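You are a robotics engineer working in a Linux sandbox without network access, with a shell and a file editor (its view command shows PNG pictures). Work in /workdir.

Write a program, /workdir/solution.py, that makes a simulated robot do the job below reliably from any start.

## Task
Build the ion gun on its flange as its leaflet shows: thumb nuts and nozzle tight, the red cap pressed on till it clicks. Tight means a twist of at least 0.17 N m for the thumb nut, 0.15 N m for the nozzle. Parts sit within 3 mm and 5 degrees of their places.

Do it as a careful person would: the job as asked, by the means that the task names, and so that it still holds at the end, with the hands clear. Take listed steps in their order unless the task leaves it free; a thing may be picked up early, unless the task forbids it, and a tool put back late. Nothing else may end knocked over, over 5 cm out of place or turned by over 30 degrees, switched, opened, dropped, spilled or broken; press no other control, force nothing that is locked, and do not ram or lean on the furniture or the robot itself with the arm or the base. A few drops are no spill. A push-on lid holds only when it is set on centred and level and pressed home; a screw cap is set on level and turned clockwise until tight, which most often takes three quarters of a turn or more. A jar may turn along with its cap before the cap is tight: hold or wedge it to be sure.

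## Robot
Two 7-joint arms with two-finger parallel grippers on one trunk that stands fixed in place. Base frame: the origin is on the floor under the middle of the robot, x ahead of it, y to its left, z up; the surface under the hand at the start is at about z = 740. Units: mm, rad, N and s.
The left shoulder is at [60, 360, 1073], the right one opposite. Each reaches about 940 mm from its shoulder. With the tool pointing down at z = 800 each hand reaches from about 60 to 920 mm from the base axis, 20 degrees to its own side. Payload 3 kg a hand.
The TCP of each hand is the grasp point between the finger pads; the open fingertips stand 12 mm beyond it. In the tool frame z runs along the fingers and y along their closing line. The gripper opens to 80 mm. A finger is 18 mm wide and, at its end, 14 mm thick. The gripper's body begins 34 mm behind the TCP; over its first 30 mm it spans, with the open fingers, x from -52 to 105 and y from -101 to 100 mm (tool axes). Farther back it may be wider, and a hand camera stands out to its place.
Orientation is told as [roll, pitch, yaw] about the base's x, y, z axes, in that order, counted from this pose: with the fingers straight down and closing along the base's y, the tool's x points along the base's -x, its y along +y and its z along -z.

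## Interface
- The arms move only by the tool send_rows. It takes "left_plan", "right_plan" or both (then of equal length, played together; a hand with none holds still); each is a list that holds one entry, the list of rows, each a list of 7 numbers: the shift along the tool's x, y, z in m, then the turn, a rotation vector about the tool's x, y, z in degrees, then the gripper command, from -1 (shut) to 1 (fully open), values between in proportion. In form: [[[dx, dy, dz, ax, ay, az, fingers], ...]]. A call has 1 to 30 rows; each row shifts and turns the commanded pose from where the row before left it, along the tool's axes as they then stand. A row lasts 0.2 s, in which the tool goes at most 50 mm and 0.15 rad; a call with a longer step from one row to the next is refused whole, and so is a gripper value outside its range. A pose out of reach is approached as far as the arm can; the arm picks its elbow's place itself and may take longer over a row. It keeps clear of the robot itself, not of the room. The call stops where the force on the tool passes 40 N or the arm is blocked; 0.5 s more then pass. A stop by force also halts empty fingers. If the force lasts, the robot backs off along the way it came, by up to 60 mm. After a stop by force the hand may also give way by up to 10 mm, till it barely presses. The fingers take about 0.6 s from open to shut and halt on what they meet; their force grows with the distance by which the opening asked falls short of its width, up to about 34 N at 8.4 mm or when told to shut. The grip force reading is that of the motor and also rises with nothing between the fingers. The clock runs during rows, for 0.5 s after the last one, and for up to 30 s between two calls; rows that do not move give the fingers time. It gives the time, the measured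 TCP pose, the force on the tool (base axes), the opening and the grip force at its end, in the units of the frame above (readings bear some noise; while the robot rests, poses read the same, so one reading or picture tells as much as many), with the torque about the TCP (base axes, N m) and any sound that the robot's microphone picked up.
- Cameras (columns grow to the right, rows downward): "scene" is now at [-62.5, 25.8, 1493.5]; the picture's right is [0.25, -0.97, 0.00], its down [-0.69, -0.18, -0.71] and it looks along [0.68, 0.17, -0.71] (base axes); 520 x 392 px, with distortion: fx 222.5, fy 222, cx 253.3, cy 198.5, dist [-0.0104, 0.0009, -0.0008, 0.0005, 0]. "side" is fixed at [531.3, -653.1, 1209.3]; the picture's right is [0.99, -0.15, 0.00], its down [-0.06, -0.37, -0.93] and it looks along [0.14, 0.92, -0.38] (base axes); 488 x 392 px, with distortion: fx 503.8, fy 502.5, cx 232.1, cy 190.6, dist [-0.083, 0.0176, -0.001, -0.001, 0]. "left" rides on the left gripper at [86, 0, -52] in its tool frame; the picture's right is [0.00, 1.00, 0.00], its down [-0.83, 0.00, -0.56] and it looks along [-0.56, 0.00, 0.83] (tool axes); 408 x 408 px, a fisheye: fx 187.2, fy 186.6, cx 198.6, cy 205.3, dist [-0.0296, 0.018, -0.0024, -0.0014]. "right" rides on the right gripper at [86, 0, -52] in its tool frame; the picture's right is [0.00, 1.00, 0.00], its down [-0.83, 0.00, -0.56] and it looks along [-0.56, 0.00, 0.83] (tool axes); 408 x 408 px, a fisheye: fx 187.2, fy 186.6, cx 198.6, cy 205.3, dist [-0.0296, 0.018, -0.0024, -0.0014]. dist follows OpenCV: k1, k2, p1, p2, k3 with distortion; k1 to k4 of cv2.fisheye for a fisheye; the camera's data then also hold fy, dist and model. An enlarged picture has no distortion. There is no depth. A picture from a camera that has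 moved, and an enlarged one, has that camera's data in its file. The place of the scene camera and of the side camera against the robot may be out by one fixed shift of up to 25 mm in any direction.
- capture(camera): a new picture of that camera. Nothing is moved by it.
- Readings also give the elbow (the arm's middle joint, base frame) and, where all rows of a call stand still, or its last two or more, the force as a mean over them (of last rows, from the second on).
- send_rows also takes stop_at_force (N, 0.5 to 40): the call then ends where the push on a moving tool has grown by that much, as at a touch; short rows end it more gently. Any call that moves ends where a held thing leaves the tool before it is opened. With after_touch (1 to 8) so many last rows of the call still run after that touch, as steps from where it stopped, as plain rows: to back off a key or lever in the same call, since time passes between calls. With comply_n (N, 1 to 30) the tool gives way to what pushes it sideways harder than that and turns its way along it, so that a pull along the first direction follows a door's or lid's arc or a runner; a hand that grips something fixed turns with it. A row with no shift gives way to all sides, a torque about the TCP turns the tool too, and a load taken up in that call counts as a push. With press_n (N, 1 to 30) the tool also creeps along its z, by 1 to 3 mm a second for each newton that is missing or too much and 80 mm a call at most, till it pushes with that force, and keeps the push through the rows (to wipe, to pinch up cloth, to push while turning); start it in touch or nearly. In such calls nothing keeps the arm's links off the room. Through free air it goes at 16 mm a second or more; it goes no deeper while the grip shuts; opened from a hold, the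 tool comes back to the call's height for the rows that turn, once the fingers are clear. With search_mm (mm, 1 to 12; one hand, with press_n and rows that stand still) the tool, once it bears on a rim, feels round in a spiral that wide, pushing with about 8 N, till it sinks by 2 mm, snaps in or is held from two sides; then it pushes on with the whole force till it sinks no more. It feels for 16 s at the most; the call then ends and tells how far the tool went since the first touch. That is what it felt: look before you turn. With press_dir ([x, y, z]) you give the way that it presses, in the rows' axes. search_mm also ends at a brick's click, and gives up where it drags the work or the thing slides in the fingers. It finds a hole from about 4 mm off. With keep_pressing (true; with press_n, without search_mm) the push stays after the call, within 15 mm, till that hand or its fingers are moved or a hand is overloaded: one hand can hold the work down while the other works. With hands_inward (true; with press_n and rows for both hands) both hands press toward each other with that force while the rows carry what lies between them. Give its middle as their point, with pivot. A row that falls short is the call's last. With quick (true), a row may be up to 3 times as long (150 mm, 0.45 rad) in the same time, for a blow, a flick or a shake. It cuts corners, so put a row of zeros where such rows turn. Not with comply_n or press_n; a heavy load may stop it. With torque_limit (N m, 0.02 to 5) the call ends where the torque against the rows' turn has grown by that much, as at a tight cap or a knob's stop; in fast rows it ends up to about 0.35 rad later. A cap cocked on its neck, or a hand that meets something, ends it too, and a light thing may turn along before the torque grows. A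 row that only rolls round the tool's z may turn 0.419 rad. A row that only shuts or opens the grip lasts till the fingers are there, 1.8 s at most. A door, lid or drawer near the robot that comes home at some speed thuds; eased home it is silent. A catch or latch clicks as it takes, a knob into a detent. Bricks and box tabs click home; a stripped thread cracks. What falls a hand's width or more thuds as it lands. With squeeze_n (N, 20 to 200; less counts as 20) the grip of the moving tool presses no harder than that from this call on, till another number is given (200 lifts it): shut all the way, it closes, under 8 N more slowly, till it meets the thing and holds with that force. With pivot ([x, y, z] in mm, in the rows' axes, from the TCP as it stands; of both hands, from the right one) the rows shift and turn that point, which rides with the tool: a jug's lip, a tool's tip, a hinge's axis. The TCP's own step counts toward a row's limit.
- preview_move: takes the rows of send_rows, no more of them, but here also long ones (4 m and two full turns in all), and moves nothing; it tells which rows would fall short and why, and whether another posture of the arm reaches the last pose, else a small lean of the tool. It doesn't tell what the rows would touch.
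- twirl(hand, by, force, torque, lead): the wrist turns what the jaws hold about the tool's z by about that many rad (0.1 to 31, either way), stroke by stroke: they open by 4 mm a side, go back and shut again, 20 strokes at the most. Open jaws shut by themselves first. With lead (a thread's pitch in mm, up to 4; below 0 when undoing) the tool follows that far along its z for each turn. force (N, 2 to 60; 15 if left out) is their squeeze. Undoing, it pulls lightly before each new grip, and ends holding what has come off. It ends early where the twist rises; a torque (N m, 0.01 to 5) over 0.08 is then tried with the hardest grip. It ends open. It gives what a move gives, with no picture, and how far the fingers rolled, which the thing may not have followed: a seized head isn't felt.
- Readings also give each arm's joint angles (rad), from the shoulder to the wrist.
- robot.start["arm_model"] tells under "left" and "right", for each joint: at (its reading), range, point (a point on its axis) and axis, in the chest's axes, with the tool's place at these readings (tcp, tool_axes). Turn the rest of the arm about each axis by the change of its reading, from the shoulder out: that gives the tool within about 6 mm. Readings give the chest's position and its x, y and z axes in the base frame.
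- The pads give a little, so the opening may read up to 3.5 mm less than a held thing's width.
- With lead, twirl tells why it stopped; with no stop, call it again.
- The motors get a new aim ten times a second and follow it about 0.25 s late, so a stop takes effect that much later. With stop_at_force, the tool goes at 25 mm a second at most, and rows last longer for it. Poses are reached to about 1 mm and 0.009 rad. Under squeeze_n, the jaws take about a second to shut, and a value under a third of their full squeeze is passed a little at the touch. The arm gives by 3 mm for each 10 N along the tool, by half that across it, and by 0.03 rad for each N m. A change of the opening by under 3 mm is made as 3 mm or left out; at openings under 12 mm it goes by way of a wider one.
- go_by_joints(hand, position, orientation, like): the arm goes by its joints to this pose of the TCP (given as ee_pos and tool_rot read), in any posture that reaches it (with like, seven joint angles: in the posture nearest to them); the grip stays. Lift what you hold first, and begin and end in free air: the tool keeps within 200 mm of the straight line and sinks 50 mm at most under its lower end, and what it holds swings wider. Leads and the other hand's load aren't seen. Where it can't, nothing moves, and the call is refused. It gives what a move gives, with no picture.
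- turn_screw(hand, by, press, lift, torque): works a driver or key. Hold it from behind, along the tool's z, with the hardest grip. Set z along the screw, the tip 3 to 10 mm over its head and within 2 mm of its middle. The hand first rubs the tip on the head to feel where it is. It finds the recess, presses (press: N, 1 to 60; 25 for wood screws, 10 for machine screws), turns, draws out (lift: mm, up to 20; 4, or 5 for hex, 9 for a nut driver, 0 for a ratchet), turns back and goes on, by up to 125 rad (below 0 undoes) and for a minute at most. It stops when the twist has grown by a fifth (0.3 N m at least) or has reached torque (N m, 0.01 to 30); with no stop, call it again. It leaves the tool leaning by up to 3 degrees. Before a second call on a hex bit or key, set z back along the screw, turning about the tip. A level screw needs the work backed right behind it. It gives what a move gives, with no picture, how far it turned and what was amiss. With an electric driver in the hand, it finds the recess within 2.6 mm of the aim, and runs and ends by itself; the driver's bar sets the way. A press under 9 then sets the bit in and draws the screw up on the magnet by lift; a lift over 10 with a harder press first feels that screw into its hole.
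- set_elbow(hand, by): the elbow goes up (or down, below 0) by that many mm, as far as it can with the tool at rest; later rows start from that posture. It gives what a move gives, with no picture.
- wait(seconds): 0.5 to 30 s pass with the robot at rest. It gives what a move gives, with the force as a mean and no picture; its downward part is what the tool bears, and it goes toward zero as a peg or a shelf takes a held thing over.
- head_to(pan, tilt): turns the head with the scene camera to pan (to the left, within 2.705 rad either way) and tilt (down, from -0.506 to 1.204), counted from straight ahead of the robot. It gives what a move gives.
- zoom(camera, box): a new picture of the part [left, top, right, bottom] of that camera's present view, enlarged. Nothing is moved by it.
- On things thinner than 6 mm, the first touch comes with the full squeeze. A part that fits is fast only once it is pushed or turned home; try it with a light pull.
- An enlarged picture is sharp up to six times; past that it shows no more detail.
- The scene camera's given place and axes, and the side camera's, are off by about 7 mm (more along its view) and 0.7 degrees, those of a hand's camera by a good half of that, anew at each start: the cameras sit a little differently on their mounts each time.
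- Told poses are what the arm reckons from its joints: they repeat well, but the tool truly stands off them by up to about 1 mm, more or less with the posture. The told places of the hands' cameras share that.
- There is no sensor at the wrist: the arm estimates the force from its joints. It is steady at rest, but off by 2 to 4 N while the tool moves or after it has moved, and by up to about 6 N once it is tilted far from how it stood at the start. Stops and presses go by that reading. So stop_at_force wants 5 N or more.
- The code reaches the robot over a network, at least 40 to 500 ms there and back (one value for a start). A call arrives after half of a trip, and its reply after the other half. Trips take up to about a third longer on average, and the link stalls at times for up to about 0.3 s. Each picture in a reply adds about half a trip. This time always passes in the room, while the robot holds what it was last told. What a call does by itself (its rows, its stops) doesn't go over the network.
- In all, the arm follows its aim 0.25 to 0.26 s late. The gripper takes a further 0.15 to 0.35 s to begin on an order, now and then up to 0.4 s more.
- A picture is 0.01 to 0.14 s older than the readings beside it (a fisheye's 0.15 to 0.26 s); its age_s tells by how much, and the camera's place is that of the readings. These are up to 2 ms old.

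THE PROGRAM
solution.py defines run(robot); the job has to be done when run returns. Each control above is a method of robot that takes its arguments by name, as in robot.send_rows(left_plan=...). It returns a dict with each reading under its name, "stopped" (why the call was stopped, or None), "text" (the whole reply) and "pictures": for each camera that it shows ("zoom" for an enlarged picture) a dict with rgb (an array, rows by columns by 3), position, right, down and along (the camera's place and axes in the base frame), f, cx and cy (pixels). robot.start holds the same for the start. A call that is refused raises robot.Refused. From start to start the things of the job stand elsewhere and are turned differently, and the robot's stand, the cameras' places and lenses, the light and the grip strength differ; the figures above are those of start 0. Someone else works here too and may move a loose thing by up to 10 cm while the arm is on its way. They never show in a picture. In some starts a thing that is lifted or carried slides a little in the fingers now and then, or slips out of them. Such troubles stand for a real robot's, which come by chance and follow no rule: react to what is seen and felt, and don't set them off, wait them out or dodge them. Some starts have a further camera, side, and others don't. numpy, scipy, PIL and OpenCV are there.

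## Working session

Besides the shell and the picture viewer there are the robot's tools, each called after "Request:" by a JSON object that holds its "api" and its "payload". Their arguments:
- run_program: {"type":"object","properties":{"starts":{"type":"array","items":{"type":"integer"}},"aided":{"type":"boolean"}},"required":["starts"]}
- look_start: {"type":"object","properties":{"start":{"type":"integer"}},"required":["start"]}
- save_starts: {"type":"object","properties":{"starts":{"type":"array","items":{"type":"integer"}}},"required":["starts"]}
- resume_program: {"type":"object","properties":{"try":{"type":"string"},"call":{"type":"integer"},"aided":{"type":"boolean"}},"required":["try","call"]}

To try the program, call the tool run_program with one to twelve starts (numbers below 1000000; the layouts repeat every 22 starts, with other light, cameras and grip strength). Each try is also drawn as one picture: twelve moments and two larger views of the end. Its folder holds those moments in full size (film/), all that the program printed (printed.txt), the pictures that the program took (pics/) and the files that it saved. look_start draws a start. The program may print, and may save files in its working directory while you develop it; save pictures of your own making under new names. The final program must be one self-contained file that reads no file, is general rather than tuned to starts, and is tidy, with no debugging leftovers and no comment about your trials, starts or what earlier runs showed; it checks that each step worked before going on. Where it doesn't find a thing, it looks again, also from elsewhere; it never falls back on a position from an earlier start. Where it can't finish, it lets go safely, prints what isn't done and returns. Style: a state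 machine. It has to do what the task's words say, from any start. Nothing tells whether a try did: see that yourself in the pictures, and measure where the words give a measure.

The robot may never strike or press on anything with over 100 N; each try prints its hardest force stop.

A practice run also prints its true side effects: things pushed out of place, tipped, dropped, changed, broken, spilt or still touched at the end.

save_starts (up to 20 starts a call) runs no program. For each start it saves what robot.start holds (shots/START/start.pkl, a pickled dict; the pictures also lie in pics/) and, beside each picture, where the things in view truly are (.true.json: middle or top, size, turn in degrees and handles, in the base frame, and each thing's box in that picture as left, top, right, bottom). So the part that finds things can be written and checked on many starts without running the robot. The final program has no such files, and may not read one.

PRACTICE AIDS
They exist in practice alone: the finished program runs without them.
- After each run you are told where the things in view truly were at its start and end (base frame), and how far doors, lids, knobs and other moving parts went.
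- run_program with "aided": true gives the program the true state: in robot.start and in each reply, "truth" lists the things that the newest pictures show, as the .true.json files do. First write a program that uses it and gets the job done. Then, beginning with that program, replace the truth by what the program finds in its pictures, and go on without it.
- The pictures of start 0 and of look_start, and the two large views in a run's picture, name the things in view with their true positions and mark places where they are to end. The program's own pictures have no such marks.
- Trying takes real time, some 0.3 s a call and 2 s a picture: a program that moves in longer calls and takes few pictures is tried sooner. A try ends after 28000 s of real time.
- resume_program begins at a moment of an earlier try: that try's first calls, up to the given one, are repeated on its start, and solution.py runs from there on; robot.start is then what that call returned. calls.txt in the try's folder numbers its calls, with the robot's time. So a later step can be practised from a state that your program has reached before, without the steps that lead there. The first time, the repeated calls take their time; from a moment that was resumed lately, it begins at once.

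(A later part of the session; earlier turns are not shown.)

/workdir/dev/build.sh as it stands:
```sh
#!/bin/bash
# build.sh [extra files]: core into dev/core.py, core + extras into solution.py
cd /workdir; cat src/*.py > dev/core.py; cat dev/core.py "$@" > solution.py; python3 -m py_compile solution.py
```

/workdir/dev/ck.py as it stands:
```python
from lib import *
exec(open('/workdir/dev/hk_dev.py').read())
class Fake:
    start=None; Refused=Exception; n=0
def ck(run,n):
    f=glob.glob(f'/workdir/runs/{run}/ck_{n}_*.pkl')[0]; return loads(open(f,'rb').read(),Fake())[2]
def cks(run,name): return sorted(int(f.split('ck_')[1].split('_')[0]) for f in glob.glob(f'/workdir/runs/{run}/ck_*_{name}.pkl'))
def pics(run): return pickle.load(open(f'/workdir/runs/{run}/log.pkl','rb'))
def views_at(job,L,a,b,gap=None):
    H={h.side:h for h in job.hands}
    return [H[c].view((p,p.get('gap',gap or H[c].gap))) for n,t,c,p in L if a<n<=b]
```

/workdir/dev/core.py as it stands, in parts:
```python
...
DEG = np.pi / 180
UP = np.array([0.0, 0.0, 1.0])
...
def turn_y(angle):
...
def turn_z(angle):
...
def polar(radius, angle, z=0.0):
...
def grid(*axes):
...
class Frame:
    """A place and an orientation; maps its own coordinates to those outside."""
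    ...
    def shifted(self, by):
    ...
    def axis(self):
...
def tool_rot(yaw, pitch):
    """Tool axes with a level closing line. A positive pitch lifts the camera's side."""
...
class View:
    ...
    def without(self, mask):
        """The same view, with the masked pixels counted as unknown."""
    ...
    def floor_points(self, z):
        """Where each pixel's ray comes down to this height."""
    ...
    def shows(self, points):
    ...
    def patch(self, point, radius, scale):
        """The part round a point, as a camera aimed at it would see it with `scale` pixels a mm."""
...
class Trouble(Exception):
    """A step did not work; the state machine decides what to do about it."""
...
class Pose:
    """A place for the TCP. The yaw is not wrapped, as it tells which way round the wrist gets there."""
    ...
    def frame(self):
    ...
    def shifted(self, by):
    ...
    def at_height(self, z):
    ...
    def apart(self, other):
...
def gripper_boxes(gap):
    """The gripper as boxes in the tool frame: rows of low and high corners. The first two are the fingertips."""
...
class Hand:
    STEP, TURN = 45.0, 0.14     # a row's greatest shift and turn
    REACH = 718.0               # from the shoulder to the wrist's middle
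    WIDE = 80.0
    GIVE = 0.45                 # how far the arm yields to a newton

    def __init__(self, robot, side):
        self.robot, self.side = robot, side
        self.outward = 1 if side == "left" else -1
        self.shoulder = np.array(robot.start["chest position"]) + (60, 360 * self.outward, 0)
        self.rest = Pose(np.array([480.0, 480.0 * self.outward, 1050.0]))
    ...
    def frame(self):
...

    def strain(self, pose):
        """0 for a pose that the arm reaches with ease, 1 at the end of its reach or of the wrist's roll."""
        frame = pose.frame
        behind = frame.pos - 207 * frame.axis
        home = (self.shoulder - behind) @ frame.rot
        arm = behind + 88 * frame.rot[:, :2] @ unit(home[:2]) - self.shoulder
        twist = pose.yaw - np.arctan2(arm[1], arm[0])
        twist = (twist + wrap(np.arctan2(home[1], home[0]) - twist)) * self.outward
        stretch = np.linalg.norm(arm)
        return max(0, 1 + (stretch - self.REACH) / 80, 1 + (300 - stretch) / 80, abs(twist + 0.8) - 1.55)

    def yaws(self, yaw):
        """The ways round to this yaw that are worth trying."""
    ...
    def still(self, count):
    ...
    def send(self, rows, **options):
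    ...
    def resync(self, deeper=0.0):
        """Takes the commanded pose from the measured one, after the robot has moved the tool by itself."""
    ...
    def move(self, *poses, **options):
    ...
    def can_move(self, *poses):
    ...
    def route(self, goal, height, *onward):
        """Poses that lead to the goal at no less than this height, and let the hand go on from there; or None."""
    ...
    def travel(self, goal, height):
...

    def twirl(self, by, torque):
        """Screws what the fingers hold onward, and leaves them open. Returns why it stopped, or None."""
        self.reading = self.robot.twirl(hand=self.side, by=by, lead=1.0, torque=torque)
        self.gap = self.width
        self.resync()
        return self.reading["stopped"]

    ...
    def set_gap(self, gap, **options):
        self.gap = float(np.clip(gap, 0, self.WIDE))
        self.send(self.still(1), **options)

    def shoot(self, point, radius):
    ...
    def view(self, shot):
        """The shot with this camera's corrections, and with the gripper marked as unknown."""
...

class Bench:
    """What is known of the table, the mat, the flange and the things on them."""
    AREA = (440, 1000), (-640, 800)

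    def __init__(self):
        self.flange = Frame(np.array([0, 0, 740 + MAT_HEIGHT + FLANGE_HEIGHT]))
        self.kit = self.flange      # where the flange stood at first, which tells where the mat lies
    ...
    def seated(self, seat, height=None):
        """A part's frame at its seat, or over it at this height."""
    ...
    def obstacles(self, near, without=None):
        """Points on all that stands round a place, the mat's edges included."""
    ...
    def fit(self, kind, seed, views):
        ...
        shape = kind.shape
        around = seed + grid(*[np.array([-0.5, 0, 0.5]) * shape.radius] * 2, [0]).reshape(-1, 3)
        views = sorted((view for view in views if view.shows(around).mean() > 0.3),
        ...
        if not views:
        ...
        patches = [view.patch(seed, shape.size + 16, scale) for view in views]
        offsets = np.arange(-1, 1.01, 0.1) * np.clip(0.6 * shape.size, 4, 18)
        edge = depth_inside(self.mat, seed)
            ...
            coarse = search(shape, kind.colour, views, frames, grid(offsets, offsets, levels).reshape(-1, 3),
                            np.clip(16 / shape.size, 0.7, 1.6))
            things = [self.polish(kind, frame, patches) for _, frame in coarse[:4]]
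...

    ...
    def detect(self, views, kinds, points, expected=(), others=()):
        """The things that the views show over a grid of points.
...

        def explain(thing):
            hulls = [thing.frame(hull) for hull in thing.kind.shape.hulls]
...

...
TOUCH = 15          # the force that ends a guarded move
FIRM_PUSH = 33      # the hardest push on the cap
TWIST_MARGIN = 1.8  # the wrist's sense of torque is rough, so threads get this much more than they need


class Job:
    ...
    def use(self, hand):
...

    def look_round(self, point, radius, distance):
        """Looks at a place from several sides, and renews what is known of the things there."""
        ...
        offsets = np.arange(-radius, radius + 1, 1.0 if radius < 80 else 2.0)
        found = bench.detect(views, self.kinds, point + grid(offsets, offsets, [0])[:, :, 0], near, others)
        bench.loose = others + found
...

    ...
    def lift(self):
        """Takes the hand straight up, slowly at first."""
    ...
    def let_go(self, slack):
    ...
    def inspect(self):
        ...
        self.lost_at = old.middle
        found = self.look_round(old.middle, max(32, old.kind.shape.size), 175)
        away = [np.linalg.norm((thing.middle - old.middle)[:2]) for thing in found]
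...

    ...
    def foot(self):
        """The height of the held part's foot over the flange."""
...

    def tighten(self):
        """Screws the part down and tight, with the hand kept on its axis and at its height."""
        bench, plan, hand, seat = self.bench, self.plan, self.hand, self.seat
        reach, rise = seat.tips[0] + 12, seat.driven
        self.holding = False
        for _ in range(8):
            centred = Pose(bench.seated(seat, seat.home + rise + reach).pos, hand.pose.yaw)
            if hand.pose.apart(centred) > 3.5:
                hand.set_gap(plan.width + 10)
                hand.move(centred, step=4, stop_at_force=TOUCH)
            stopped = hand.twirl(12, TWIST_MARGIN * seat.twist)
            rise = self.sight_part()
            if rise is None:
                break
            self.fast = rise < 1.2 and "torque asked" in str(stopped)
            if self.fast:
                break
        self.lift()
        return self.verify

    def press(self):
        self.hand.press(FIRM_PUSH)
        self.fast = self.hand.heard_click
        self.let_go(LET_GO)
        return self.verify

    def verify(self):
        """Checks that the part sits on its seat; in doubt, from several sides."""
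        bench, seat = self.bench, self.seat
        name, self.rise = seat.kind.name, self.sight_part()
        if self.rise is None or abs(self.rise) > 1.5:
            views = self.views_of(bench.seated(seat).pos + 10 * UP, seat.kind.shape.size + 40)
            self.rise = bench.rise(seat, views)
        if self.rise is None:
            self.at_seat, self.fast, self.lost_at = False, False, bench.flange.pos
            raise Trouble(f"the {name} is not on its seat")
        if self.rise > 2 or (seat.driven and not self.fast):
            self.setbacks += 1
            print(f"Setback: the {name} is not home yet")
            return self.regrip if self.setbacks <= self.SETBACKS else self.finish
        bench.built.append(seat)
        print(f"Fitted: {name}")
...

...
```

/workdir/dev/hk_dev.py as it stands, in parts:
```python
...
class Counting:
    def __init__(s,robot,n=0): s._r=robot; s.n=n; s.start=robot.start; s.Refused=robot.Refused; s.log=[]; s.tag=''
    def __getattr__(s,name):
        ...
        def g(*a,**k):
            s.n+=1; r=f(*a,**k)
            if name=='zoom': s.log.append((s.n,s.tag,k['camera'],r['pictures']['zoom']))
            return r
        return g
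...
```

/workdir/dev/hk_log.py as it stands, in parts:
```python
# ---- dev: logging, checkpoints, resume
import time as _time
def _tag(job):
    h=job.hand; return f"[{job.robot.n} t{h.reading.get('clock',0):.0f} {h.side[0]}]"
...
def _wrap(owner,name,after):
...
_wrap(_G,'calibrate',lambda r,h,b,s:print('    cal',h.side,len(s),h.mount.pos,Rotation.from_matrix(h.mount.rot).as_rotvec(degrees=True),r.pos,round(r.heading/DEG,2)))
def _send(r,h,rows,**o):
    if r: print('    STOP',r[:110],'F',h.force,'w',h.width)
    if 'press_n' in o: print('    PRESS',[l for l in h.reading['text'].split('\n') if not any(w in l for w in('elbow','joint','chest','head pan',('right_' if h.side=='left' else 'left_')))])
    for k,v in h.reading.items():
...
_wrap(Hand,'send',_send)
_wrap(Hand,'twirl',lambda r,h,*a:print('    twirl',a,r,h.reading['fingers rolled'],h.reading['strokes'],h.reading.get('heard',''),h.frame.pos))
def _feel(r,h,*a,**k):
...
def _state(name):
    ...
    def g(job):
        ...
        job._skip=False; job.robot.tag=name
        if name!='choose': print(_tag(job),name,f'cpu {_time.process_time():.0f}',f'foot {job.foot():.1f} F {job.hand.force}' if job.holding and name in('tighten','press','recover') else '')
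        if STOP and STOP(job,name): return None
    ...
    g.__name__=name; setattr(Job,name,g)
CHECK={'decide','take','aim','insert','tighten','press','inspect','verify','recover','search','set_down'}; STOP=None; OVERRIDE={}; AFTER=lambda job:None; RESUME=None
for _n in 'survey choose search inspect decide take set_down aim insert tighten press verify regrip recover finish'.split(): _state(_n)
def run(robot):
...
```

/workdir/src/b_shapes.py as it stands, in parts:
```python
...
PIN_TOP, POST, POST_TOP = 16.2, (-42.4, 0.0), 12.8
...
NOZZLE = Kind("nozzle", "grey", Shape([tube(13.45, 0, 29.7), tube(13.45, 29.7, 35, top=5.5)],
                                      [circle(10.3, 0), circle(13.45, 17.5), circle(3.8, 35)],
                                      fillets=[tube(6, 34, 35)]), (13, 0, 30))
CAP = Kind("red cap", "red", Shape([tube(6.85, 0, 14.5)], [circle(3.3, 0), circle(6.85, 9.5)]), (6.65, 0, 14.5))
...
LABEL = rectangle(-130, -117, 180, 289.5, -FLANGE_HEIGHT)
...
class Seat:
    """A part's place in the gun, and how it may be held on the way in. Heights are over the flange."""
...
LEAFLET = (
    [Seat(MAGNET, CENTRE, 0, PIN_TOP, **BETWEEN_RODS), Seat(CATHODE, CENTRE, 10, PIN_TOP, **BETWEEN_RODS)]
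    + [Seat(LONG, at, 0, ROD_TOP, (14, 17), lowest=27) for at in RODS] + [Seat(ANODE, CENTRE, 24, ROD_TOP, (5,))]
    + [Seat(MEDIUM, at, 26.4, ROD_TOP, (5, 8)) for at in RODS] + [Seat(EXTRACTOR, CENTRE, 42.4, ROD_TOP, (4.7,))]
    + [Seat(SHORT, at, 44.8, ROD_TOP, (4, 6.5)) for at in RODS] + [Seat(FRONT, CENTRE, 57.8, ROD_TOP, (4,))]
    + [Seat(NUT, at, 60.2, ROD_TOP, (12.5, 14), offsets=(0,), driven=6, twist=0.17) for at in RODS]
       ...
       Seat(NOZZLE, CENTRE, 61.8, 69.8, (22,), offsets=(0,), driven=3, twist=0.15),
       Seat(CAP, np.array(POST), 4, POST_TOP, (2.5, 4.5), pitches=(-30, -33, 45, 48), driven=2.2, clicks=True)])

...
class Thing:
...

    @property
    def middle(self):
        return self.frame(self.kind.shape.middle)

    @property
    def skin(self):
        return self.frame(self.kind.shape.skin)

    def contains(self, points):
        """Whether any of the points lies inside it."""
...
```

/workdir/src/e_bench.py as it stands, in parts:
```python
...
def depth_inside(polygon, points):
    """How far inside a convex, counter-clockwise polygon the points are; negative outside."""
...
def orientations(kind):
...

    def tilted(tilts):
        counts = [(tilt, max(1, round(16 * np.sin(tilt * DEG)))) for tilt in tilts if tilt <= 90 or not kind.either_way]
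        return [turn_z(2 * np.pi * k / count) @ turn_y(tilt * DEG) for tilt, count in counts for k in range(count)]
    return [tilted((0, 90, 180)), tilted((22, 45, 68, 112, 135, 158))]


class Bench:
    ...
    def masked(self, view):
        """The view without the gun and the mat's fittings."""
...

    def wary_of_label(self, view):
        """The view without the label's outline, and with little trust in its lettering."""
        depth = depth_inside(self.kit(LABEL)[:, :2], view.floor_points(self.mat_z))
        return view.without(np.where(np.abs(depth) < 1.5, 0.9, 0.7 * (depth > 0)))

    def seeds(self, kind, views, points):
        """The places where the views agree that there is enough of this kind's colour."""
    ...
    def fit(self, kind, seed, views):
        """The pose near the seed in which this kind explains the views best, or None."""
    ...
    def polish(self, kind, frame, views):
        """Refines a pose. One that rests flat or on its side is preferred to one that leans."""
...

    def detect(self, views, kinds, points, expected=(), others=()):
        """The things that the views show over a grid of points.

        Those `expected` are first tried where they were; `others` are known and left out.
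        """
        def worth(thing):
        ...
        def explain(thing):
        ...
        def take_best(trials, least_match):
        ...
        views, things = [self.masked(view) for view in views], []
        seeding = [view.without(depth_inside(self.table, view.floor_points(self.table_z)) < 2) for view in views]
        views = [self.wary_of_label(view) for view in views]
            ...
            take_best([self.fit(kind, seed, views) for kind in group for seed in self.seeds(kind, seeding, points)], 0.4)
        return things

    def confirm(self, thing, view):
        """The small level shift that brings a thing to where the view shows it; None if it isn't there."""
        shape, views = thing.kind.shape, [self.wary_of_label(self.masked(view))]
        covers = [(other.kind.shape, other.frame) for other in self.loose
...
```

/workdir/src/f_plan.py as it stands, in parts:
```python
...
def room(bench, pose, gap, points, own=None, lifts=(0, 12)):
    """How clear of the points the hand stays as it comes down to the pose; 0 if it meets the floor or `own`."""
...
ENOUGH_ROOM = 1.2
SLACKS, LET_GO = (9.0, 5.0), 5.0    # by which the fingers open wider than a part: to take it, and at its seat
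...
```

View /tmp/m.png

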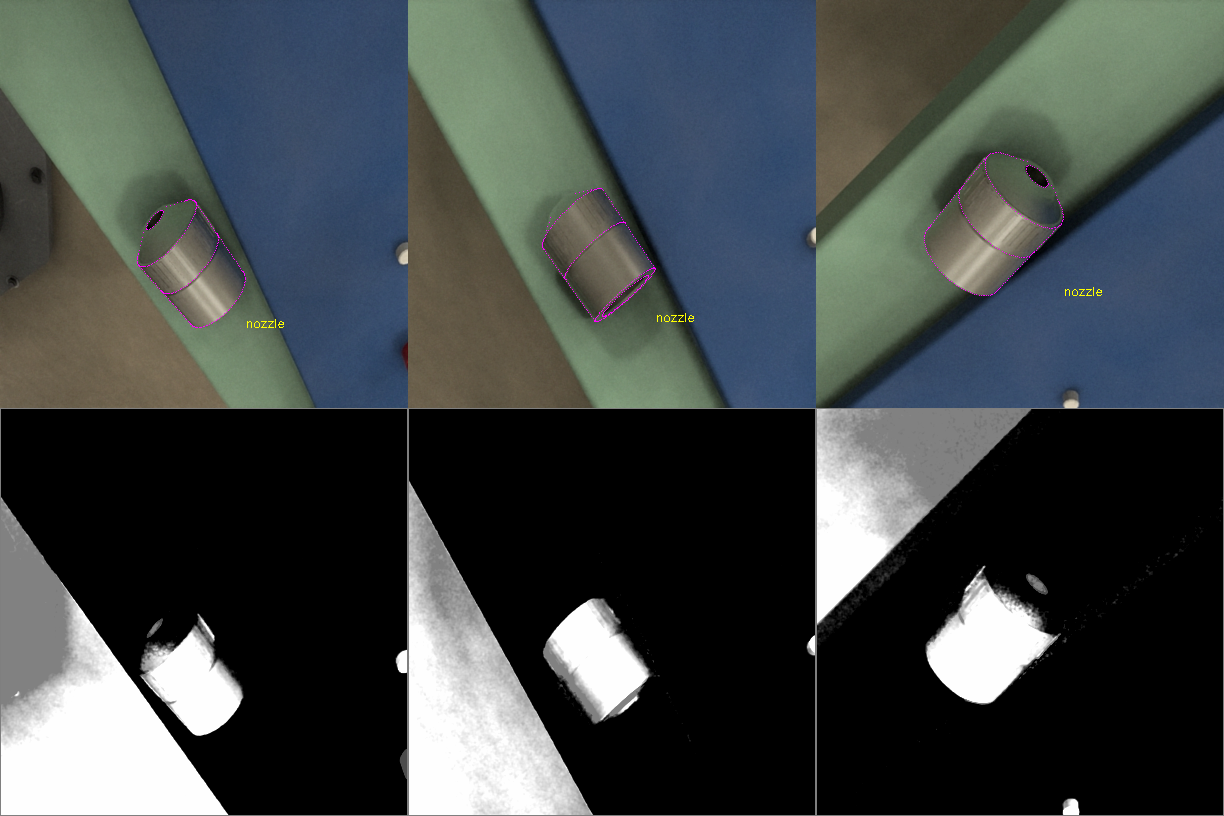

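```bash
cd /workdir/dev; cat > t_x.py <<'E'
from ck import *
L=pics('019_start2'); j=ck('019_start2',820); b=j.bench
V=views_at(j,L,820,829)
off=np.arange(-32,33,1.); pts=j.thing.middle+grid(off,off,[0])[:,:,0]
p0=Bench.polish
def p1(s,k,f,v):
    t=p0(s,k,f,v); print('  ',k.name,f(k.shape.middle),f.axis,'->',t.middle,t.frame.axis,round(t.score),round(t.match,2)); return t
Bench.polish=p1
s0=core.search
def s1(*a,**k):
    r=s0(*a,**k); print([(round(s),f.axis.round(1).tolist()) for s,f in r[:8]]); return r
core.search=s1
print(j.thing.frame.axis)
print([(t.middle,t.score,t.match) for t in b.detect(V,[NOZZLE],pts)])
E
OMP_NUM_THREADS=1 python3 t_x.py; cat t_det.py
```

```text
[-0.14  0.99  0.  ]
[(90, [1.0, 0.0, 0.0]), (75, [-1.0, 0.0, 0.0]), (65, [0.9, 0.4, 0.0]), (65, [0.0, 0.0, 1.0]), (62, [0.0, 1.0, 0.0]), (55, [-0.9, -0.4, 0.0]), (54, [-0.0, -1.0, 0.0]), (45, [0.0, 0.0, -1.0])]
   nozzle [541.76 -36.4  765.55] [1. 0. 0.] -> [542.71 -37.17 764.9 ] [1.   0.09 0.05] 16 0.28
   nozzle [537.79 -37.72 761.55] [-1.  0.  0.] -> [538.14 -38.61 753.71] [-1.   -0.01 -0.  ] 20 0.16
   nozzle [541.76 -39.05 761.55] [0.92 0.38 0.  ] -> [542.09 -39.13 753.52] [0.96 0.28 0.  ] 10 0.12
   nozzle [543.09 -37.72 757.6 ] [0. 0. 1.] -> [543.11 -38.13 755.59] [ 0.03 -0.02  1.  ] 38 0.21
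[(91, [-0.9, -0.2, -0.4]), (72, [0.9, 0.0, 0.4]), (66, [-0.2, 0.3, 0.9]), (66, [0.8, 0.4, 0.4]), (64, [-0.5, 0.5, 0.7]), (64, [0.2, 0.3, 0.9]), (62, [0.2, -0.3, -0.9]), (60, [0.9, 0.0, -0.4])]
   nozzle [536.46 -39.05 761.14] [-0.91 -0.19 -0.37] -> [537.23 -38.87 760.75] [-0.89 -0.14 -0.43] 46 0.28
   nozzle [539.11 -37.72 763.13] [0.93 0.   0.37] -> [539.53 -37.46 764.01] [0.94 0.06 0.34] 31 0.26
   nozzle [545.73 -37.72 761.37] [-0.19  0.32  0.93] -> [546.44 -39.14 759.2 ] [-0.14  0.3   0.94] 36 0.2
   nozzle [540.44 -37.72 763.13] [0.85 0.38 0.37] -> [540.69 -38.48 763.3 ] [0.85 0.31 0.42] 27 0.22
[]
from lib import *
verbose=len(sys.argv)==2
for s in map(int,sys.argv[1:]):
    D,H,b,views=load(s); t0=time.process_time(); things=b.detect(views,KINDS,b.plane(0.0)); T=truth(s)
    print('start',s,'time',round(time.process_time()-t0,1),{k.name:n for k in KINDS if (n:=sum(t.kind is k for t in things))!=COUNT[k]})
    for t in things:
        near=min(T,key=lambda x:np.linalg.norm(x['centre']-t.middle)); d=near['centre']-t.middle
        ok=np.linalg.norm(d)<(13 if t.kind.plate else 9)
        if verbose or t.match<.7 or (ok and near['name']!=t.kind.name) or 8<t.frame.tilt/DEG or (not ok and t.kind not in(NUT,CAP)):
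          print(f"  {t.kind.name:16s}{t.middle.round(0)} tilt {t.frame.tilt/DEG:4.0f} sc {t.score:5.0f} m {t.match:.2f}", (f"{'ok ' if near['name']==t.kind.name else 'WRONG '+near['name']} {d.round(1)} tilt {near['tilt']}" if ok else ''))
    for x in T:
        if not any(np.linalg.norm(x['centre']-t.middle)<13 for t in things): print('  MISSED',x['name'],x['centre'],x['tilt'])
    save(f'/tmp/det{s}.png',[draw(v,things) for v in views],4)
    pickle.dump([(t.kind.name,t.frame.pos,t.frame.rot,t.score,t.match) for t in things],open(f'/tmp/things{s}.pkl','wb'))
```

```bash
cd /workdir && cat > dev/sub.py <<'E'
def sub(p,a,b):
    p='/workdir/src/'+p+'.py'; s=open(p).read(); assert s.count(a)==1,(p,a,s.count(a)); open(p,'w').write(s.replace(a,b))
def between(p,a,b,new):
    p='/workdir/src/'+p+'.py'; s=open(p).read(); i=s.index(a); k=s.index(b,i+1); open(p,'w').write(s[:i]+new+s[k:])
E
cd dev && python3 - <<'E'
from sub import *
sub('e_bench','''    def tilted(tilts):
        counts = [(tilt, max(1, round(16 * np.sin(tilt * DEG)))) for tilt in tilts if tilt <= 90 or not kind.either_way]
        return [turn_z(2 * np.pi * k / count) @ turn_y(tilt * DEG) for tilt, count in counts for k in range(count)]
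    return [tilted((0, 90, 180)), tilted((22, 45, 68, 112, 135, 158))]
''','''    def tilted(tilts, ways):
        counts = [(tilt, max(1, round(ways * np.sin(tilt * DEG)))) for tilt in tilts if tilt <= 90 or not kind.either_way]
        return [turn_z(2 * np.pi * k / count) @ turn_y(tilt * DEG) for tilt, count in counts for k in range(count)]
    return [tilted((0, 90, 180), 1.7 * kind.shape.size), tilted((22, 45, 68, 112, 135, 158), 16)]
''')
sub('e_bench','''    def wary_of_label(self, view):
        """The view without the label's outline, and with little trust in its lettering."""
        depth = depth_inside(self.kit(LABEL)[:, :2], view.floor_points(self.mat_z))
        return view.without(np.where(np.abs(depth) < 1.5, 0.9, 0.7 * (depth > 0)))
''','''    def off_table(self, view):
        return depth_inside(self.table, view.floor_points(self.table_z)) < 3

    def wary(self, view):
        """The view with little trust in the mat's label, and in what is seen past the table's edge."""
        depth = depth_inside(self.kit(LABEL)[:, :2], view.floor_points(self.mat_z))
        return view.without(np.where(np.abs(depth) < 1.5, 0.9, 0.7 * ((depth > 0) | self.off_table(view))))
''')
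sub('e_bench',"[self.wary_of_label(self.masked(view))]","[self.wary(self.masked(view))]")
sub('e_bench','''expected=(), others=()):''','''expected=(), others=(), doubted=()):''')
sub('e_bench','''        Those `expected` are first tried where they were; `others` are known and left out.
''','''        Those `expected` are first tried where they were, and those `doubted` are weighed
        against what else is found; `others` are known and left out.
''')
between('e_bench','        seeding = [view.without(depth','        return things\n','''        seeding = [view.without(self.off_table(view)) for view in views]
        views = [self.wary(view) for view in views]
        for other in others:
            explain(other)
        hints = [self.polish(thing.kind, thing.frame, views) for thing in [*expected, *doubted]]
        take_best(hints[:len(expected)], 0.75)
        for group in ([kind for kind in kinds if kind.plate], [kind for kind in kinds if not kind.plate]):
            trials = [self.fit(kind, seed, views) for kind in group for seed in self.seeds(kind, seeding, points)]
            take_best(trials + [hint for hint in hints if hint.kind in group and hint not in things], 0.4)
''')
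E
cd .. && dev/build.sh; sed -n '/def polish/,/return best/p' src/e_bench.py | head -5; cd dev; (OMP_NUM_THREADS=1 python3 t_det.py 0 1 2 6 7 8 > /tmp/d1.txt 2>&1 &  OMP_NUM_THREADS=1 python3 t_det.py 10 12 15 17 18 19 > /tmp/d2.txt 2>&1; wait); cat /tmp/d1.txt /tmp/d2.txt | grep -E "start|MISSED|WRONG|nozzle|Error|m 0\.[0-5]"
```

```text
    def polish(self, kind, frame, views):
        """Refines a pose. One that rests flat or on its side is preferred to one that leans."""
        shape = kind.shape

        def settled(start, leeway, reaches):
    D=pickle.load(open(f'/workdir/runs/{run}_start{s}/survey.pkl','rb'))
FileNotFoundError: [Errno 2] No such file or directory: '/workdir/runs/009_start0/survey.pkl'
start 10 time 26.2 {'cathode': 2, 'long spacer': 2}
  nozzle          [ 498. -286.  753.] tilt   90 sc   101 m 0.59 
  cathode         [ 605. -143.  756.] tilt  173 sc    97 m 0.87 WRONG long spacer [-2.5 -0.3  8.1] tilt 0
start 12 time 31.3 {}
  nozzle          [623. 286. 766.] tilt   90 sc    82 m 0.60 
start 15 time 25.2 {}
  nozzle          [588. 202. 766.] tilt   90 sc   106 m 0.60 
start 17 time 29.6 {}
  nozzle          [ 548. -129.  753.] tilt   90 sc   141 m 0.60 
  ring magnet     [612. 270. 753.] tilt   46 sc    93 m 0.51 ok  [ 0.4 -1.5  0.6] tilt 45
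start 18 time 32.8 {}
  nozzle          [592. 243. 760.] tilt  154 sc    93 m 0.56 
  cathode         [569. -42. 750.] tilt   90 sc    33 m 0.47 ok  [-1.3  0.1 -0.6] tilt 85
start 19 time 26.1 {}
  nozzle          [694. 341. 765.] tilt   90 sc   114 m 0.61 
```

```bash
cd /workdir/dev && ls ../runs/*/survey.pkl; python3 - <<'E'
from sub import *
# --- vision: shared choice of views
between('e_bench','''        around = seed + grid(''','''        offsets = np.arange(-1, 1.01''','''        views, patches = best_views(shape, seed, views)
        if not views:
            return None
''')
sub('e_bench','''class Bench:
''','''def best_views(shape, point, views):
    """The three views that show a shape at the point best, and their patches round it."""
    around = point + grid(*[np.array([-0.5, 0, 0.5]) * shape.radius] * 2, [0]).reshape(-1, 3)
    views = sorted((view for view in views if view.shows(around).mean() > 0.3),
                   key=lambda view: -view.scale(point) * view.shows(around).mean() ** 2)[:3]
    scale = np.clip(min((view.scale(point) for view in views), default=0), 1.5, 3.5)
    return views, [view.patch(point, shape.size + 16, scale) for view in views]


class Bench:
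''')
sub('e_bench','''        hints = [self.polish(thing.kind, thing.frame, views) for thing in [*expected, *doubted]]
''','''        hints = [seen_again(thing) for thing in [*expected, *doubted]]
''')
sub('e_bench',"if hint.kind in group and hint not in things]","if hint and hint.kind in group and hint not in things]")
sub('e_bench','''        def explain(thing):''','''        def seen_again(thing):
            patches = best_views(thing.kind.shape, thing.middle, views)[1]
            return self.polish(thing.kind, thing.frame, patches) if patches else None

        def explain(thing):''')
# --- hand
sub('d_hand',"    STEP, TURN = 45.0, 0.14     # a row's greatest shift and turn\n","    STEP, TURN, ROLL = 45.0, 0.14, 0.415    # a row's greatest shift, turn, and pure roll\n")
between('d_hand','    def twirl(self','    @property\n    def heard_click','''    def rolling(self, angle):
        """The rows that roll the upright tool clockwise, as seen from above. They are taken as sent."""
        count = int(abs(angle) / self.ROLL) + 1
        self.pose, self.aim = Pose(self.pose.pos, self.pose.yaw - angle), self.aim @ Frame(np.zeros(3), turn_z(angle))
        return [[0.0] * 5 + [float(angle / count / DEG), self.gap / 40 - 1]] * count + self.still(1)

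    def gripping(self, gap):
        self.gap = float(np.clip(gap, 0, self.WIDE))
        return self.still(1)

    def sweep(self):
        """The yaw at which a stroke of the wrist best begins, and how far it can go."""
        middle = self.pose.yaw - (self.reading[self.side + "_joint angles"][6] + np.pi / 4) * self.outward
        for span in (3.7, 2.8, 1.6):
            if self.can_move(Pose(self.pose.pos, middle + span / 2), Pose(self.pose.pos, middle - span / 2)):
                return middle + span / 2, span
        raise Trouble(f"the {self.side} wrist cannot turn here")

    def stroke(self, start, angle, width):
        """Turns a part clockwise from this yaw on, and lets go. Returns the twist that it held at the end.

        The fingers slip on a part that is tight, which spares its thread.
        """
        rows = self.rolling(self.pose.yaw - start) + self.gripping(0) + self.rolling(angle)
        stopped = self.send(rows, squeeze_n=30)
        if stopped or abs(self.width - width) > 3.5:
            self.resync()
            raise Trouble(f"the {self.side} hand could not turn the part: {stopped or 'it has no hold on it'}")
        loaded = self.twist
        self.set_gap(width + 8, squeeze_n=200)
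        return loaded - self.twist

''')
sub('d_hand','''        self.gap = float(np.clip(gap, 0, self.WIDE))
        self.send(self.still(1), **options)
''','''        self.send(self.gripping(gap), **options)
''')
sub('d_hand','''    def strain(self, pose):''','''    @property
    def twist(self):
        return self.reading[self.side + "_ft_torque"][2]

    @property
    def squeeze(self):
        return self.reading[self.side + "_gripper_force"]

    def strain(self, pose):''')
# --- plan
open('/workdir/src/f_plan.py','a').write('''

def pushing_poses(hands, bench, top):
    """(hand, pose) pairs in which the shut fingertips' lower edge bears on a point beside the plates, best first."""
    gun, boxes, options = bench.obstacles(top), gripper_boxes(0), []
    inward = np.arctan2(*(bench.flange.pos - top)[1::-1])
    for pitch, offset in product(np.array([-45, -41, -37, -33, 45, 50]) * DEG, (0, 1, 2, 3, 4)):
        yaw = inward + np.pi * (pitch > 0)
        edge = tool_rot(yaw, pitch) @ (-np.sign(pitch) * boxes[0, 3], 0, boxes[0, 5])
        pose = Pose(top - polar(offset, inward) - edge, yaw, pitch)
        if room(bench, pose, 0, gun, lifts=range(-3, 90, 4)) > ENOUGH_ROOM:
            poses = [(hand, Pose(pose.pos, way, pitch)) for hand in hands for way in hand.yaws(yaw)]
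            options += [(offset + 3 * hand.strain(way), hand, way) for hand, way in poses if hand.strain(way) < 1]
    return [option[1:] for option in sorted(options, key=lambda option: option[0])]
''')
# --- job
sub('g_job',"TWIST_MARGIN = 1.8  # the wrist's sense of torque is rough, so threads get this much more than they need\n","PITCH = 1.0         # of the threads\n")
between('g_job','    def tighten(self):','    def verify(self):','''    def tighten(self):
        """Screws the part down, stroke by stroke, until it holds the twist that is asked."""
        bench, plan, hand, seat = self.bench, self.plan, self.hand, self.seat
        rise = np.clip(self.foot() - seat.home, 0, seat.driven)
        self.holding = False
        start, span = hand.sweep()
        while not self.fast and rise > -2.5 * PITCH:
            centred = Pose(bench.seated(seat, seat.home + max(rise, 0) + seat.tips[0] + 11.5).pos, hand.pose.yaw)
            if not hand.gap and hand.pose.apart(centred) > 4:
                hand.set_gap(plan.width + 8)
            if hand.gap and hand.pose.apart(centred) > 1:
                hand.move(centred, step=4)
            begin = start if hand.gap else hand.pose.yaw
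            angle = max(0.3, min(begin - start + span, 2 * np.pi * max(rise, 0) / PITCH + 1.5))
            twist = hand.stroke(begin, angle, plan.width)
            rise -= PITCH * angle / (2 * np.pi)
            self.fast = rise < PITCH and twist > 1.1 * seat.twist
        self.lift()
        return self.verify

    def press(self):
        """Presses the held part on, no harder than the fingers can without slipping."""
        hand = self.hand
        hand.press(min(FIRM_PUSH, 0.8 * hand.squeeze))
        self.fast = hand.heard_click
        self.let_go(LET_GO)
        return self.verify

    def push_home(self):
        """Presses on the top of a part that has not clicked yet."""
        bench, seat = self.bench, self.seat
        top = bench.seated(seat, seat.home + seat.driven + seat.kind.shape.height).pos
        for hand, pose in pushing_poses(self.hands, bench, top)[:20]:
            self.use(hand)
            if hand.route(pose.at_height(bench.travel_z), bench.travel_z, pose.shifted(-20 * UP)):
                break
        else:
            raise Trouble(f"found no way to press on the {seat.kind.name}")
        hand.set_gap(0)
        hand.travel(pose.at_height(bench.travel_z), bench.travel_z)
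        hand.move(pose.shifted(4 * UP), step=15, stop_at_force=TOUCH)
        hand.move(pose, step=2)
        hand.press(FIRM_PUSH)
        self.fast = hand.heard_click
        self.lift()
        hand.set_gap(hand.WIDE)
        return self.verify

''')
sub('g_job','''            print(f"Setback: the {name} is not home yet")
            return self.regrip if self.setbacks <= self.SETBACKS else self.finish
''','''            print(f"The {name} is not home yet.")
            if self.setbacks > self.SETBACKS:
                return self.finish
            return self.push_home if seat.clicks and self.rise < seat.driven + 2 else self.regrip
''')
sub('g_job',"def look_round(self, point, radius, distance):","def look_round(self, point, radius, distance, doubted=()):")
sub('g_job',"[:, :, 0], near, others)","[:, :, 0], near, others, doubted)")
sub('g_job',"max(32, old.kind.shape.size), 175)","max(32, old.kind.shape.size), 175, [old])")
sub('b_shapes',"Seat(CAP, np.array(POST), 4, POST_TOP, (2.5, 4.5), pitches=(-30, -33, 45, 48), driven=2.2,","Seat(CAP, np.array(POST), 5, POST_TOP, (2.5, 4.5), pitches=(-30, -33, 45, 48), driven=1.4,")
p='hk_log.py'; s=open(p).read()
a=s.index("_wrap(Hand,'twirl'"); b=s.index('\n',a)
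s=s[:a]+"_wrap(Hand,'stroke',lambda r,h,s,a,w:print(f'    stroke {s:.1f} {a:.1f} twist {r:.2f} j7',h.reading[h.side+'_joint angles'][6],h.frame.pos,'dF',h._f[-2][0]-h._f[-1][0],'g',h._f[-2][1:],'t',h.reading['clock']))"+s[b:]
s=s.replace("def _send(r,h,rows,**o):\n","def _send(r,h,rows,**o):\n    h._f=getattr(h,'_f',[])[-3:]+[(h.force,h.squeeze,h.width)]\n")
s=s.replace("f'cpu {_time.process_time():.0f}'","f'cpu {_time.process_time():.0f} wall {_time.time()-_T0:.0f}'").replace("import time as _time","import time as _time\n_T0=_time.time()")
s=s.replace("verify regrip recover","verify regrip push_home recover").replace("'search','set_down'}","'search','set_down','push_home','regrip'}")
open(p,'w').write(s)
p='hk_dev.py'; s=open(p).read()
s=s.replace("            if name=='zoom': s.log.append((s.n,s.tag,k['camera'],r['pictures']['zoom']))\n","""            if 'left_width' in r: s.last=r
            if name=='zoom':
                p=dict(r['pictures']['zoom'],gap=s.last[k['camera']+'_width']); s.log.append((s.n,s.tag,k['camera'],p))
""").replace("s.log=[]; s.tag=''","s.log=[]; s.tag=''; s.last=robot.start")
open(p,'w').write(s)
E
cat > hk_x.py <<'E'
LEAFLET[:]=[LEAFLET[14],LEAFLET[19]]+LEAFLET[:14]+LEAFLET[15:19]
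STOP=lambda job,name: len(job.bench.built)>=2
def _p(job): job.let_go(LET_GO); return job.verify
OVERRIDE['press']=_p
E
cd ..; dev/build.sh dev/hk_dev.py dev/hk_log.py dev/hk_x.py; cd dev; cat > t_x.py <<'E'
from ck import *
L=pics('019_start2'); j=ck('019_start2',820); b=j.bench
V=views_at(j,L,820,829)
off=np.arange(-32,33,1.); pts=j.thing.middle+grid(off,off,[0])[:,:,0]
print([(t.middle,t.score,t.match) for t in b.detect(V,[NOZZLE],pts)])
for s in range(4):
    r=f'019_start{s}'; j=ck(r,cks(r,'verify')[-1]); b=j.bench; seat=LEAFLET[19]
    top=b.seated(seat,20.9).pos
    print([(h.side,(p.pos-top).round(1),round(p.yaw/DEG),round(p.pitch/DEG)) for h,p in pushing_poses(j.hands,b,top)[:5]])
E
OMP_NUM_THREADS=1 python3 t_x.py
```

```text
../runs/009_start1/survey.pkl
../runs/009_start10/survey.pkl
../runs/009_start12/survey.pkl
../runs/009_start15/survey.pkl
../runs/009_start17/survey.pkl
../runs/009_start18/survey.pkl
../runs/009_start19/survey.pkl
../runs/009_start2/survey.pkl
../runs/009_start6/survey.pkl
../runs/009_start7/survey.pkl
../runs/009_start8/survey.pkl
[]
[('left', array([-3.4,  0. , 14.6]), -181, 50), ('left', array([-3.1,  0. , 14.8]), -1, -45), ('right', array([-3.4,  0. , 14.6]), 179, 50), ('left', array([-4.4,  0. , 14.6]), -181, 50), ('left', array([-3.1,  0. , 14.8]), -181, 45)]
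[('left', array([-3.4, -0.2, 14.6]), -176, 50), ('right', array([-3.4, -0.2, 14.6]), 184, 50), ('left', array([-3.1, -0.2, 14.8]), -176, 45), ('right', array([-3.1, -0.2, 14.8]), 184, 45), ('left', array([-4.4, -0.3, 14.6]), -176, 50)]
[('left', array([-3.4,  0.1, 14.6]), -181, 50), ('right', array([-3.4,  0.1, 14.6]), 179, 50), ('left', array([-3.1,  0.1, 14.8]), -181, 45), ('right', array([-3.1,  0.1, 14.8]), 179, 45), ('left', array([-4.4,  0.1, 14.6]), -181, 50)]
[('right', array([-3.4,  0.4, 14.6]), 174, 50), ('left', array([-3.4,  0.4, 14.6]), -186, 50), ('left', array([-3.1,  0.3, 14.8]), -6, -45), ('right', array([-3.1,  0.3, 14.8]), 174, 45), ('right', array([-4.4,  0.5, 14.6]), 174, 50)]
```

```bash
cd /workdir/dev; python3 - <<'E'
from sub import *
sub('f_plan',"            options += [(offset + 3 * hand.strain(way), hand, way) for hand, way in poses if hand.strain(way) < 1]\n","            options += [(offset + 3 * hand.strain(way) + hand.pose.apart(way) / 200, hand, way)\n                        for hand, way in poses if hand.strain(way) < 1]\n")
E
cd ..; dev/build.sh dev/hk_dev.py dev/hk_log.py dev/hk_x.py; cd dev; cat > t_x.py <<'E'
from ck import *
L=pics('019_start2'); j=ck('019_start2',820); b=j.bench
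V=views_at(j,L,820,829)
off=np.arange(-32,33,1.); pts=j.thing.middle+grid(off,off,[0])[:,:,0]
p0=Bench.polish
def p1(s,k,f,v):
    t=p0(s,k,f,v); print('  ',k.name,f(k.shape.middle),f.axis,'->',t.middle,t.frame.axis,round(t.score),round(t.match,2)); return t
Bench.polish=p1
s0=core.search
def s1(*a,**k):
    r=s0(*a,**k); print([(round(s),f.axis.round(1).tolist()) for s,f in r[:8]]); 
    for sc in (1.0,1.3,1.6): print(sc,[(round(s),f.axis.round(1).tolist()) for s,f in s0(*a[:-1],sc)[:5]])
    return r
core.search=s1
print(j.thing.frame.axis)
print([(t.middle,t.score,t.match) for t in b.detect(V,[NOZZLE],pts)])
E
OMP_NUM_THREADS=1 python3 t_x.py
```

```text
[-0.14  0.99  0.  ]
[(88, [1.0, 0.0, 0.0]), (78, [1.0, 0.2, 0.0]), (75, [1.0, -0.2, 0.0]), (74, [-1.0, 0.0, 0.0]), (73, [-1.0, -0.2, 0.0]), (70, [-0.1, 1.0, 0.0]), (67, [0.9, 0.3, 0.0]), (64, [0.0, 0.0, 1.0])]
1.0 [(89, [-0.1, 1.0, 0.0]), (87, [1.0, 0.0, 0.0]), (83, [1.0, 0.2, 0.0]), (76, [0.1, -1.0, 0.0]), (73, [1.0, -0.2, 0.0])]
1.3 [(104, [-0.1, 1.0, 0.0]), (85, [-0.2, 1.0, 0.0]), (83, [1.0, 0.2, 0.0]), (83, [1.0, 0.0, 0.0]), (82, [0.1, -1.0, 0.0])]
1.6 [(111, [-0.1, 1.0, 0.0]), (92, [-0.2, 1.0, 0.0]), (84, [0.1, -1.0, 0.0]), (80, [1.0, 0.2, 0.0]), (78, [1.0, 0.0, 0.0])]
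   nozzle [543.09 -37.72 761.55] [1. 0. 0.] -> [543.38 -38.57 762.56] [1.   0.06 0.08] 29 0.32
   nozzle [543.09 -37.72 761.55] [0.99 0.16 0.  ] -> [543.5  -38.81 762.31] [0.99 0.14 0.09] 34 0.33
   nozzle [543.09 -36.4  765.55] [ 0.99 -0.16  0.  ] -> [543.07 -37.07 753.5 ] [ 1.   -0.08 -0.  ] 16 0.17
   nozzle [537.79 -37.72 761.55] [-1.  0.  0.] -> [538.46 -38.73 753.59] [-1.   -0.03 -0.  ] 24 0.18
[(87, [-0.9, -0.2, -0.4]), (66, [0.9, 0.0, 0.4]), (65, [-0.2, 0.3, 0.9]), (63, [-0.5, 0.5, 0.7]), (63, [0.2, -0.3, -0.9]), (63, [0.8, 0.4, 0.4]), (62, [0.2, 0.3, 0.9]), (57, [0.6, -0.4, -0.7])]
1.0 [(86, [-0.9, -0.2, -0.4]), (66, [0.9, 0.0, 0.4]), (63, [-0.2, 0.3, 0.9]), (63, [-0.5, 0.5, 0.7]), (62, [0.8, 0.4, 0.4])]
1.3 [(80, [-0.9, -0.2, -0.4]), (61, [-0.5, 0.5, 0.7]), (61, [0.9, 0.0, 0.4]), (61, [-0.2, 0.3, 0.9]), (57, [-0.2, -0.3, 0.9])]
1.6 [(75, [-0.9, -0.2, -0.4]), (59, [-0.2, -0.3, 0.9]), (59, [-0.5, 0.5, 0.7]), (58, [-0.2, 0.3, 0.9]), (57, [0.9, 0.0, 0.4])]
   nozzle [536.46 -39.05 761.14] [-0.91 -0.19 -0.37] -> [537.38 -39.11 760.53] [-0.89 -0.14 -0.43] 49 0.31
   nozzle [539.11 -37.72 763.13] [0.93 0.   0.37] -> [539.63 -37.46 763.97] [0.94 0.06 0.35] 25 0.25
   nozzle [545.73 -37.72 761.37] [-0.19  0.32  0.93] -> [546.39 -39.14 759.29] [-0.14  0.3   0.94] 36 0.19
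   nozzle [539.11 -36.4  765.99] [-0.46  0.53  0.71] -> [538.85 -35.96 766.66] [-0.44  0.48  0.75] 37 0.25
[]
```

```bash
cd /workdir/dev; python3 - <<'E'
from sub import *
sub('e_bench',"np.clip(16 / shape.size, 0.7, 1.6))","0.7 if kind.plate else np.clip(20 / shape.size, 1.35, 1.6))")
E
cd ..; dev/build.sh dev/hk_dev.py dev/hk_log.py dev/hk_x.py; cd dev; (OMP_NUM_THREADS=1 python3 t_det.py 1 2 6 7 8 19 > /tmp/d1.txt 2>&1 &  OMP_NUM_THREADS=1 python3 t_det.py 10 12 15 17 18 > /tmp/d2.txt 2>&1; wait); cat /tmp/d1.txt /tmp/d2.txt | grep -E "start|MISSED|WRONG|nozzle|Error|m 0\.[0-5]"
```

```text
start 1 time 29.8 {}
  nozzle          [615. -12. 765.] tilt   90 sc    91 m 0.55 
start 2 time 31.3 {}
  nozzle          [545. -36. 754.] tilt   90 sc    91 m 0.57 
start 6 time 29.1 {'cathode': 2, 'long spacer': 2}
  nozzle          [609. -70. 765.] tilt   90 sc   143 m 0.65 
  cathode         [602.  17. 757.] tilt  180 sc    89 m 0.81 WRONG long spacer [-1.1 -0.6  6.6] tilt 0
start 7 time 26.0 {}
  nozzle          [537. 211. 754.] tilt   90 sc   100 m 0.52 
start 8 time 31.8 {}
  nozzle          [556.  21. 753.] tilt   90 sc   136 m 0.60 
  aperture insert [561. 107. 749.] tilt  161 sc    70 m 0.58 ok  [ 0.9 -0.2 -0.5] tilt 70
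start 19 time 30.6 {}
  nozzle          [694. 341. 765.] tilt   90 sc   114 m 0.61 
start 10 time 27.5 {'cathode': 2, 'nozzle': 0}
  cathode         [ 604. -143.  756.] tilt    9 sc   101 m 0.88 WRONG long spacer [-2.4 -0.3  8.1] tilt 0
  long spacer     [ 508. -279.  751.] tilt   80 sc    63 m 0.46 
start 12 time 34.5 {}
  nozzle          [623. 286. 766.] tilt   90 sc    82 m 0.60 
start 15 time 31.4 {}
  nozzle          [588. 202. 766.] tilt   90 sc   106 m 0.60 
start 17 time 34.2 {}
  nozzle          [ 548. -129.  753.] tilt   90 sc   141 m 0.60 
  ring magnet     [612. 270. 753.] tilt   46 sc    93 m 0.51 ok  [ 0.4 -1.5  0.6] tilt 45
start 18 time 34.8 {}
  nozzle          [593. 246. 758.] tilt  144 sc   100 m 0.62 
  cathode         [569. -42. 750.] tilt   90 sc    33 m 0.46 ok  [-1.3  0.2 -0.5] tilt 85
```

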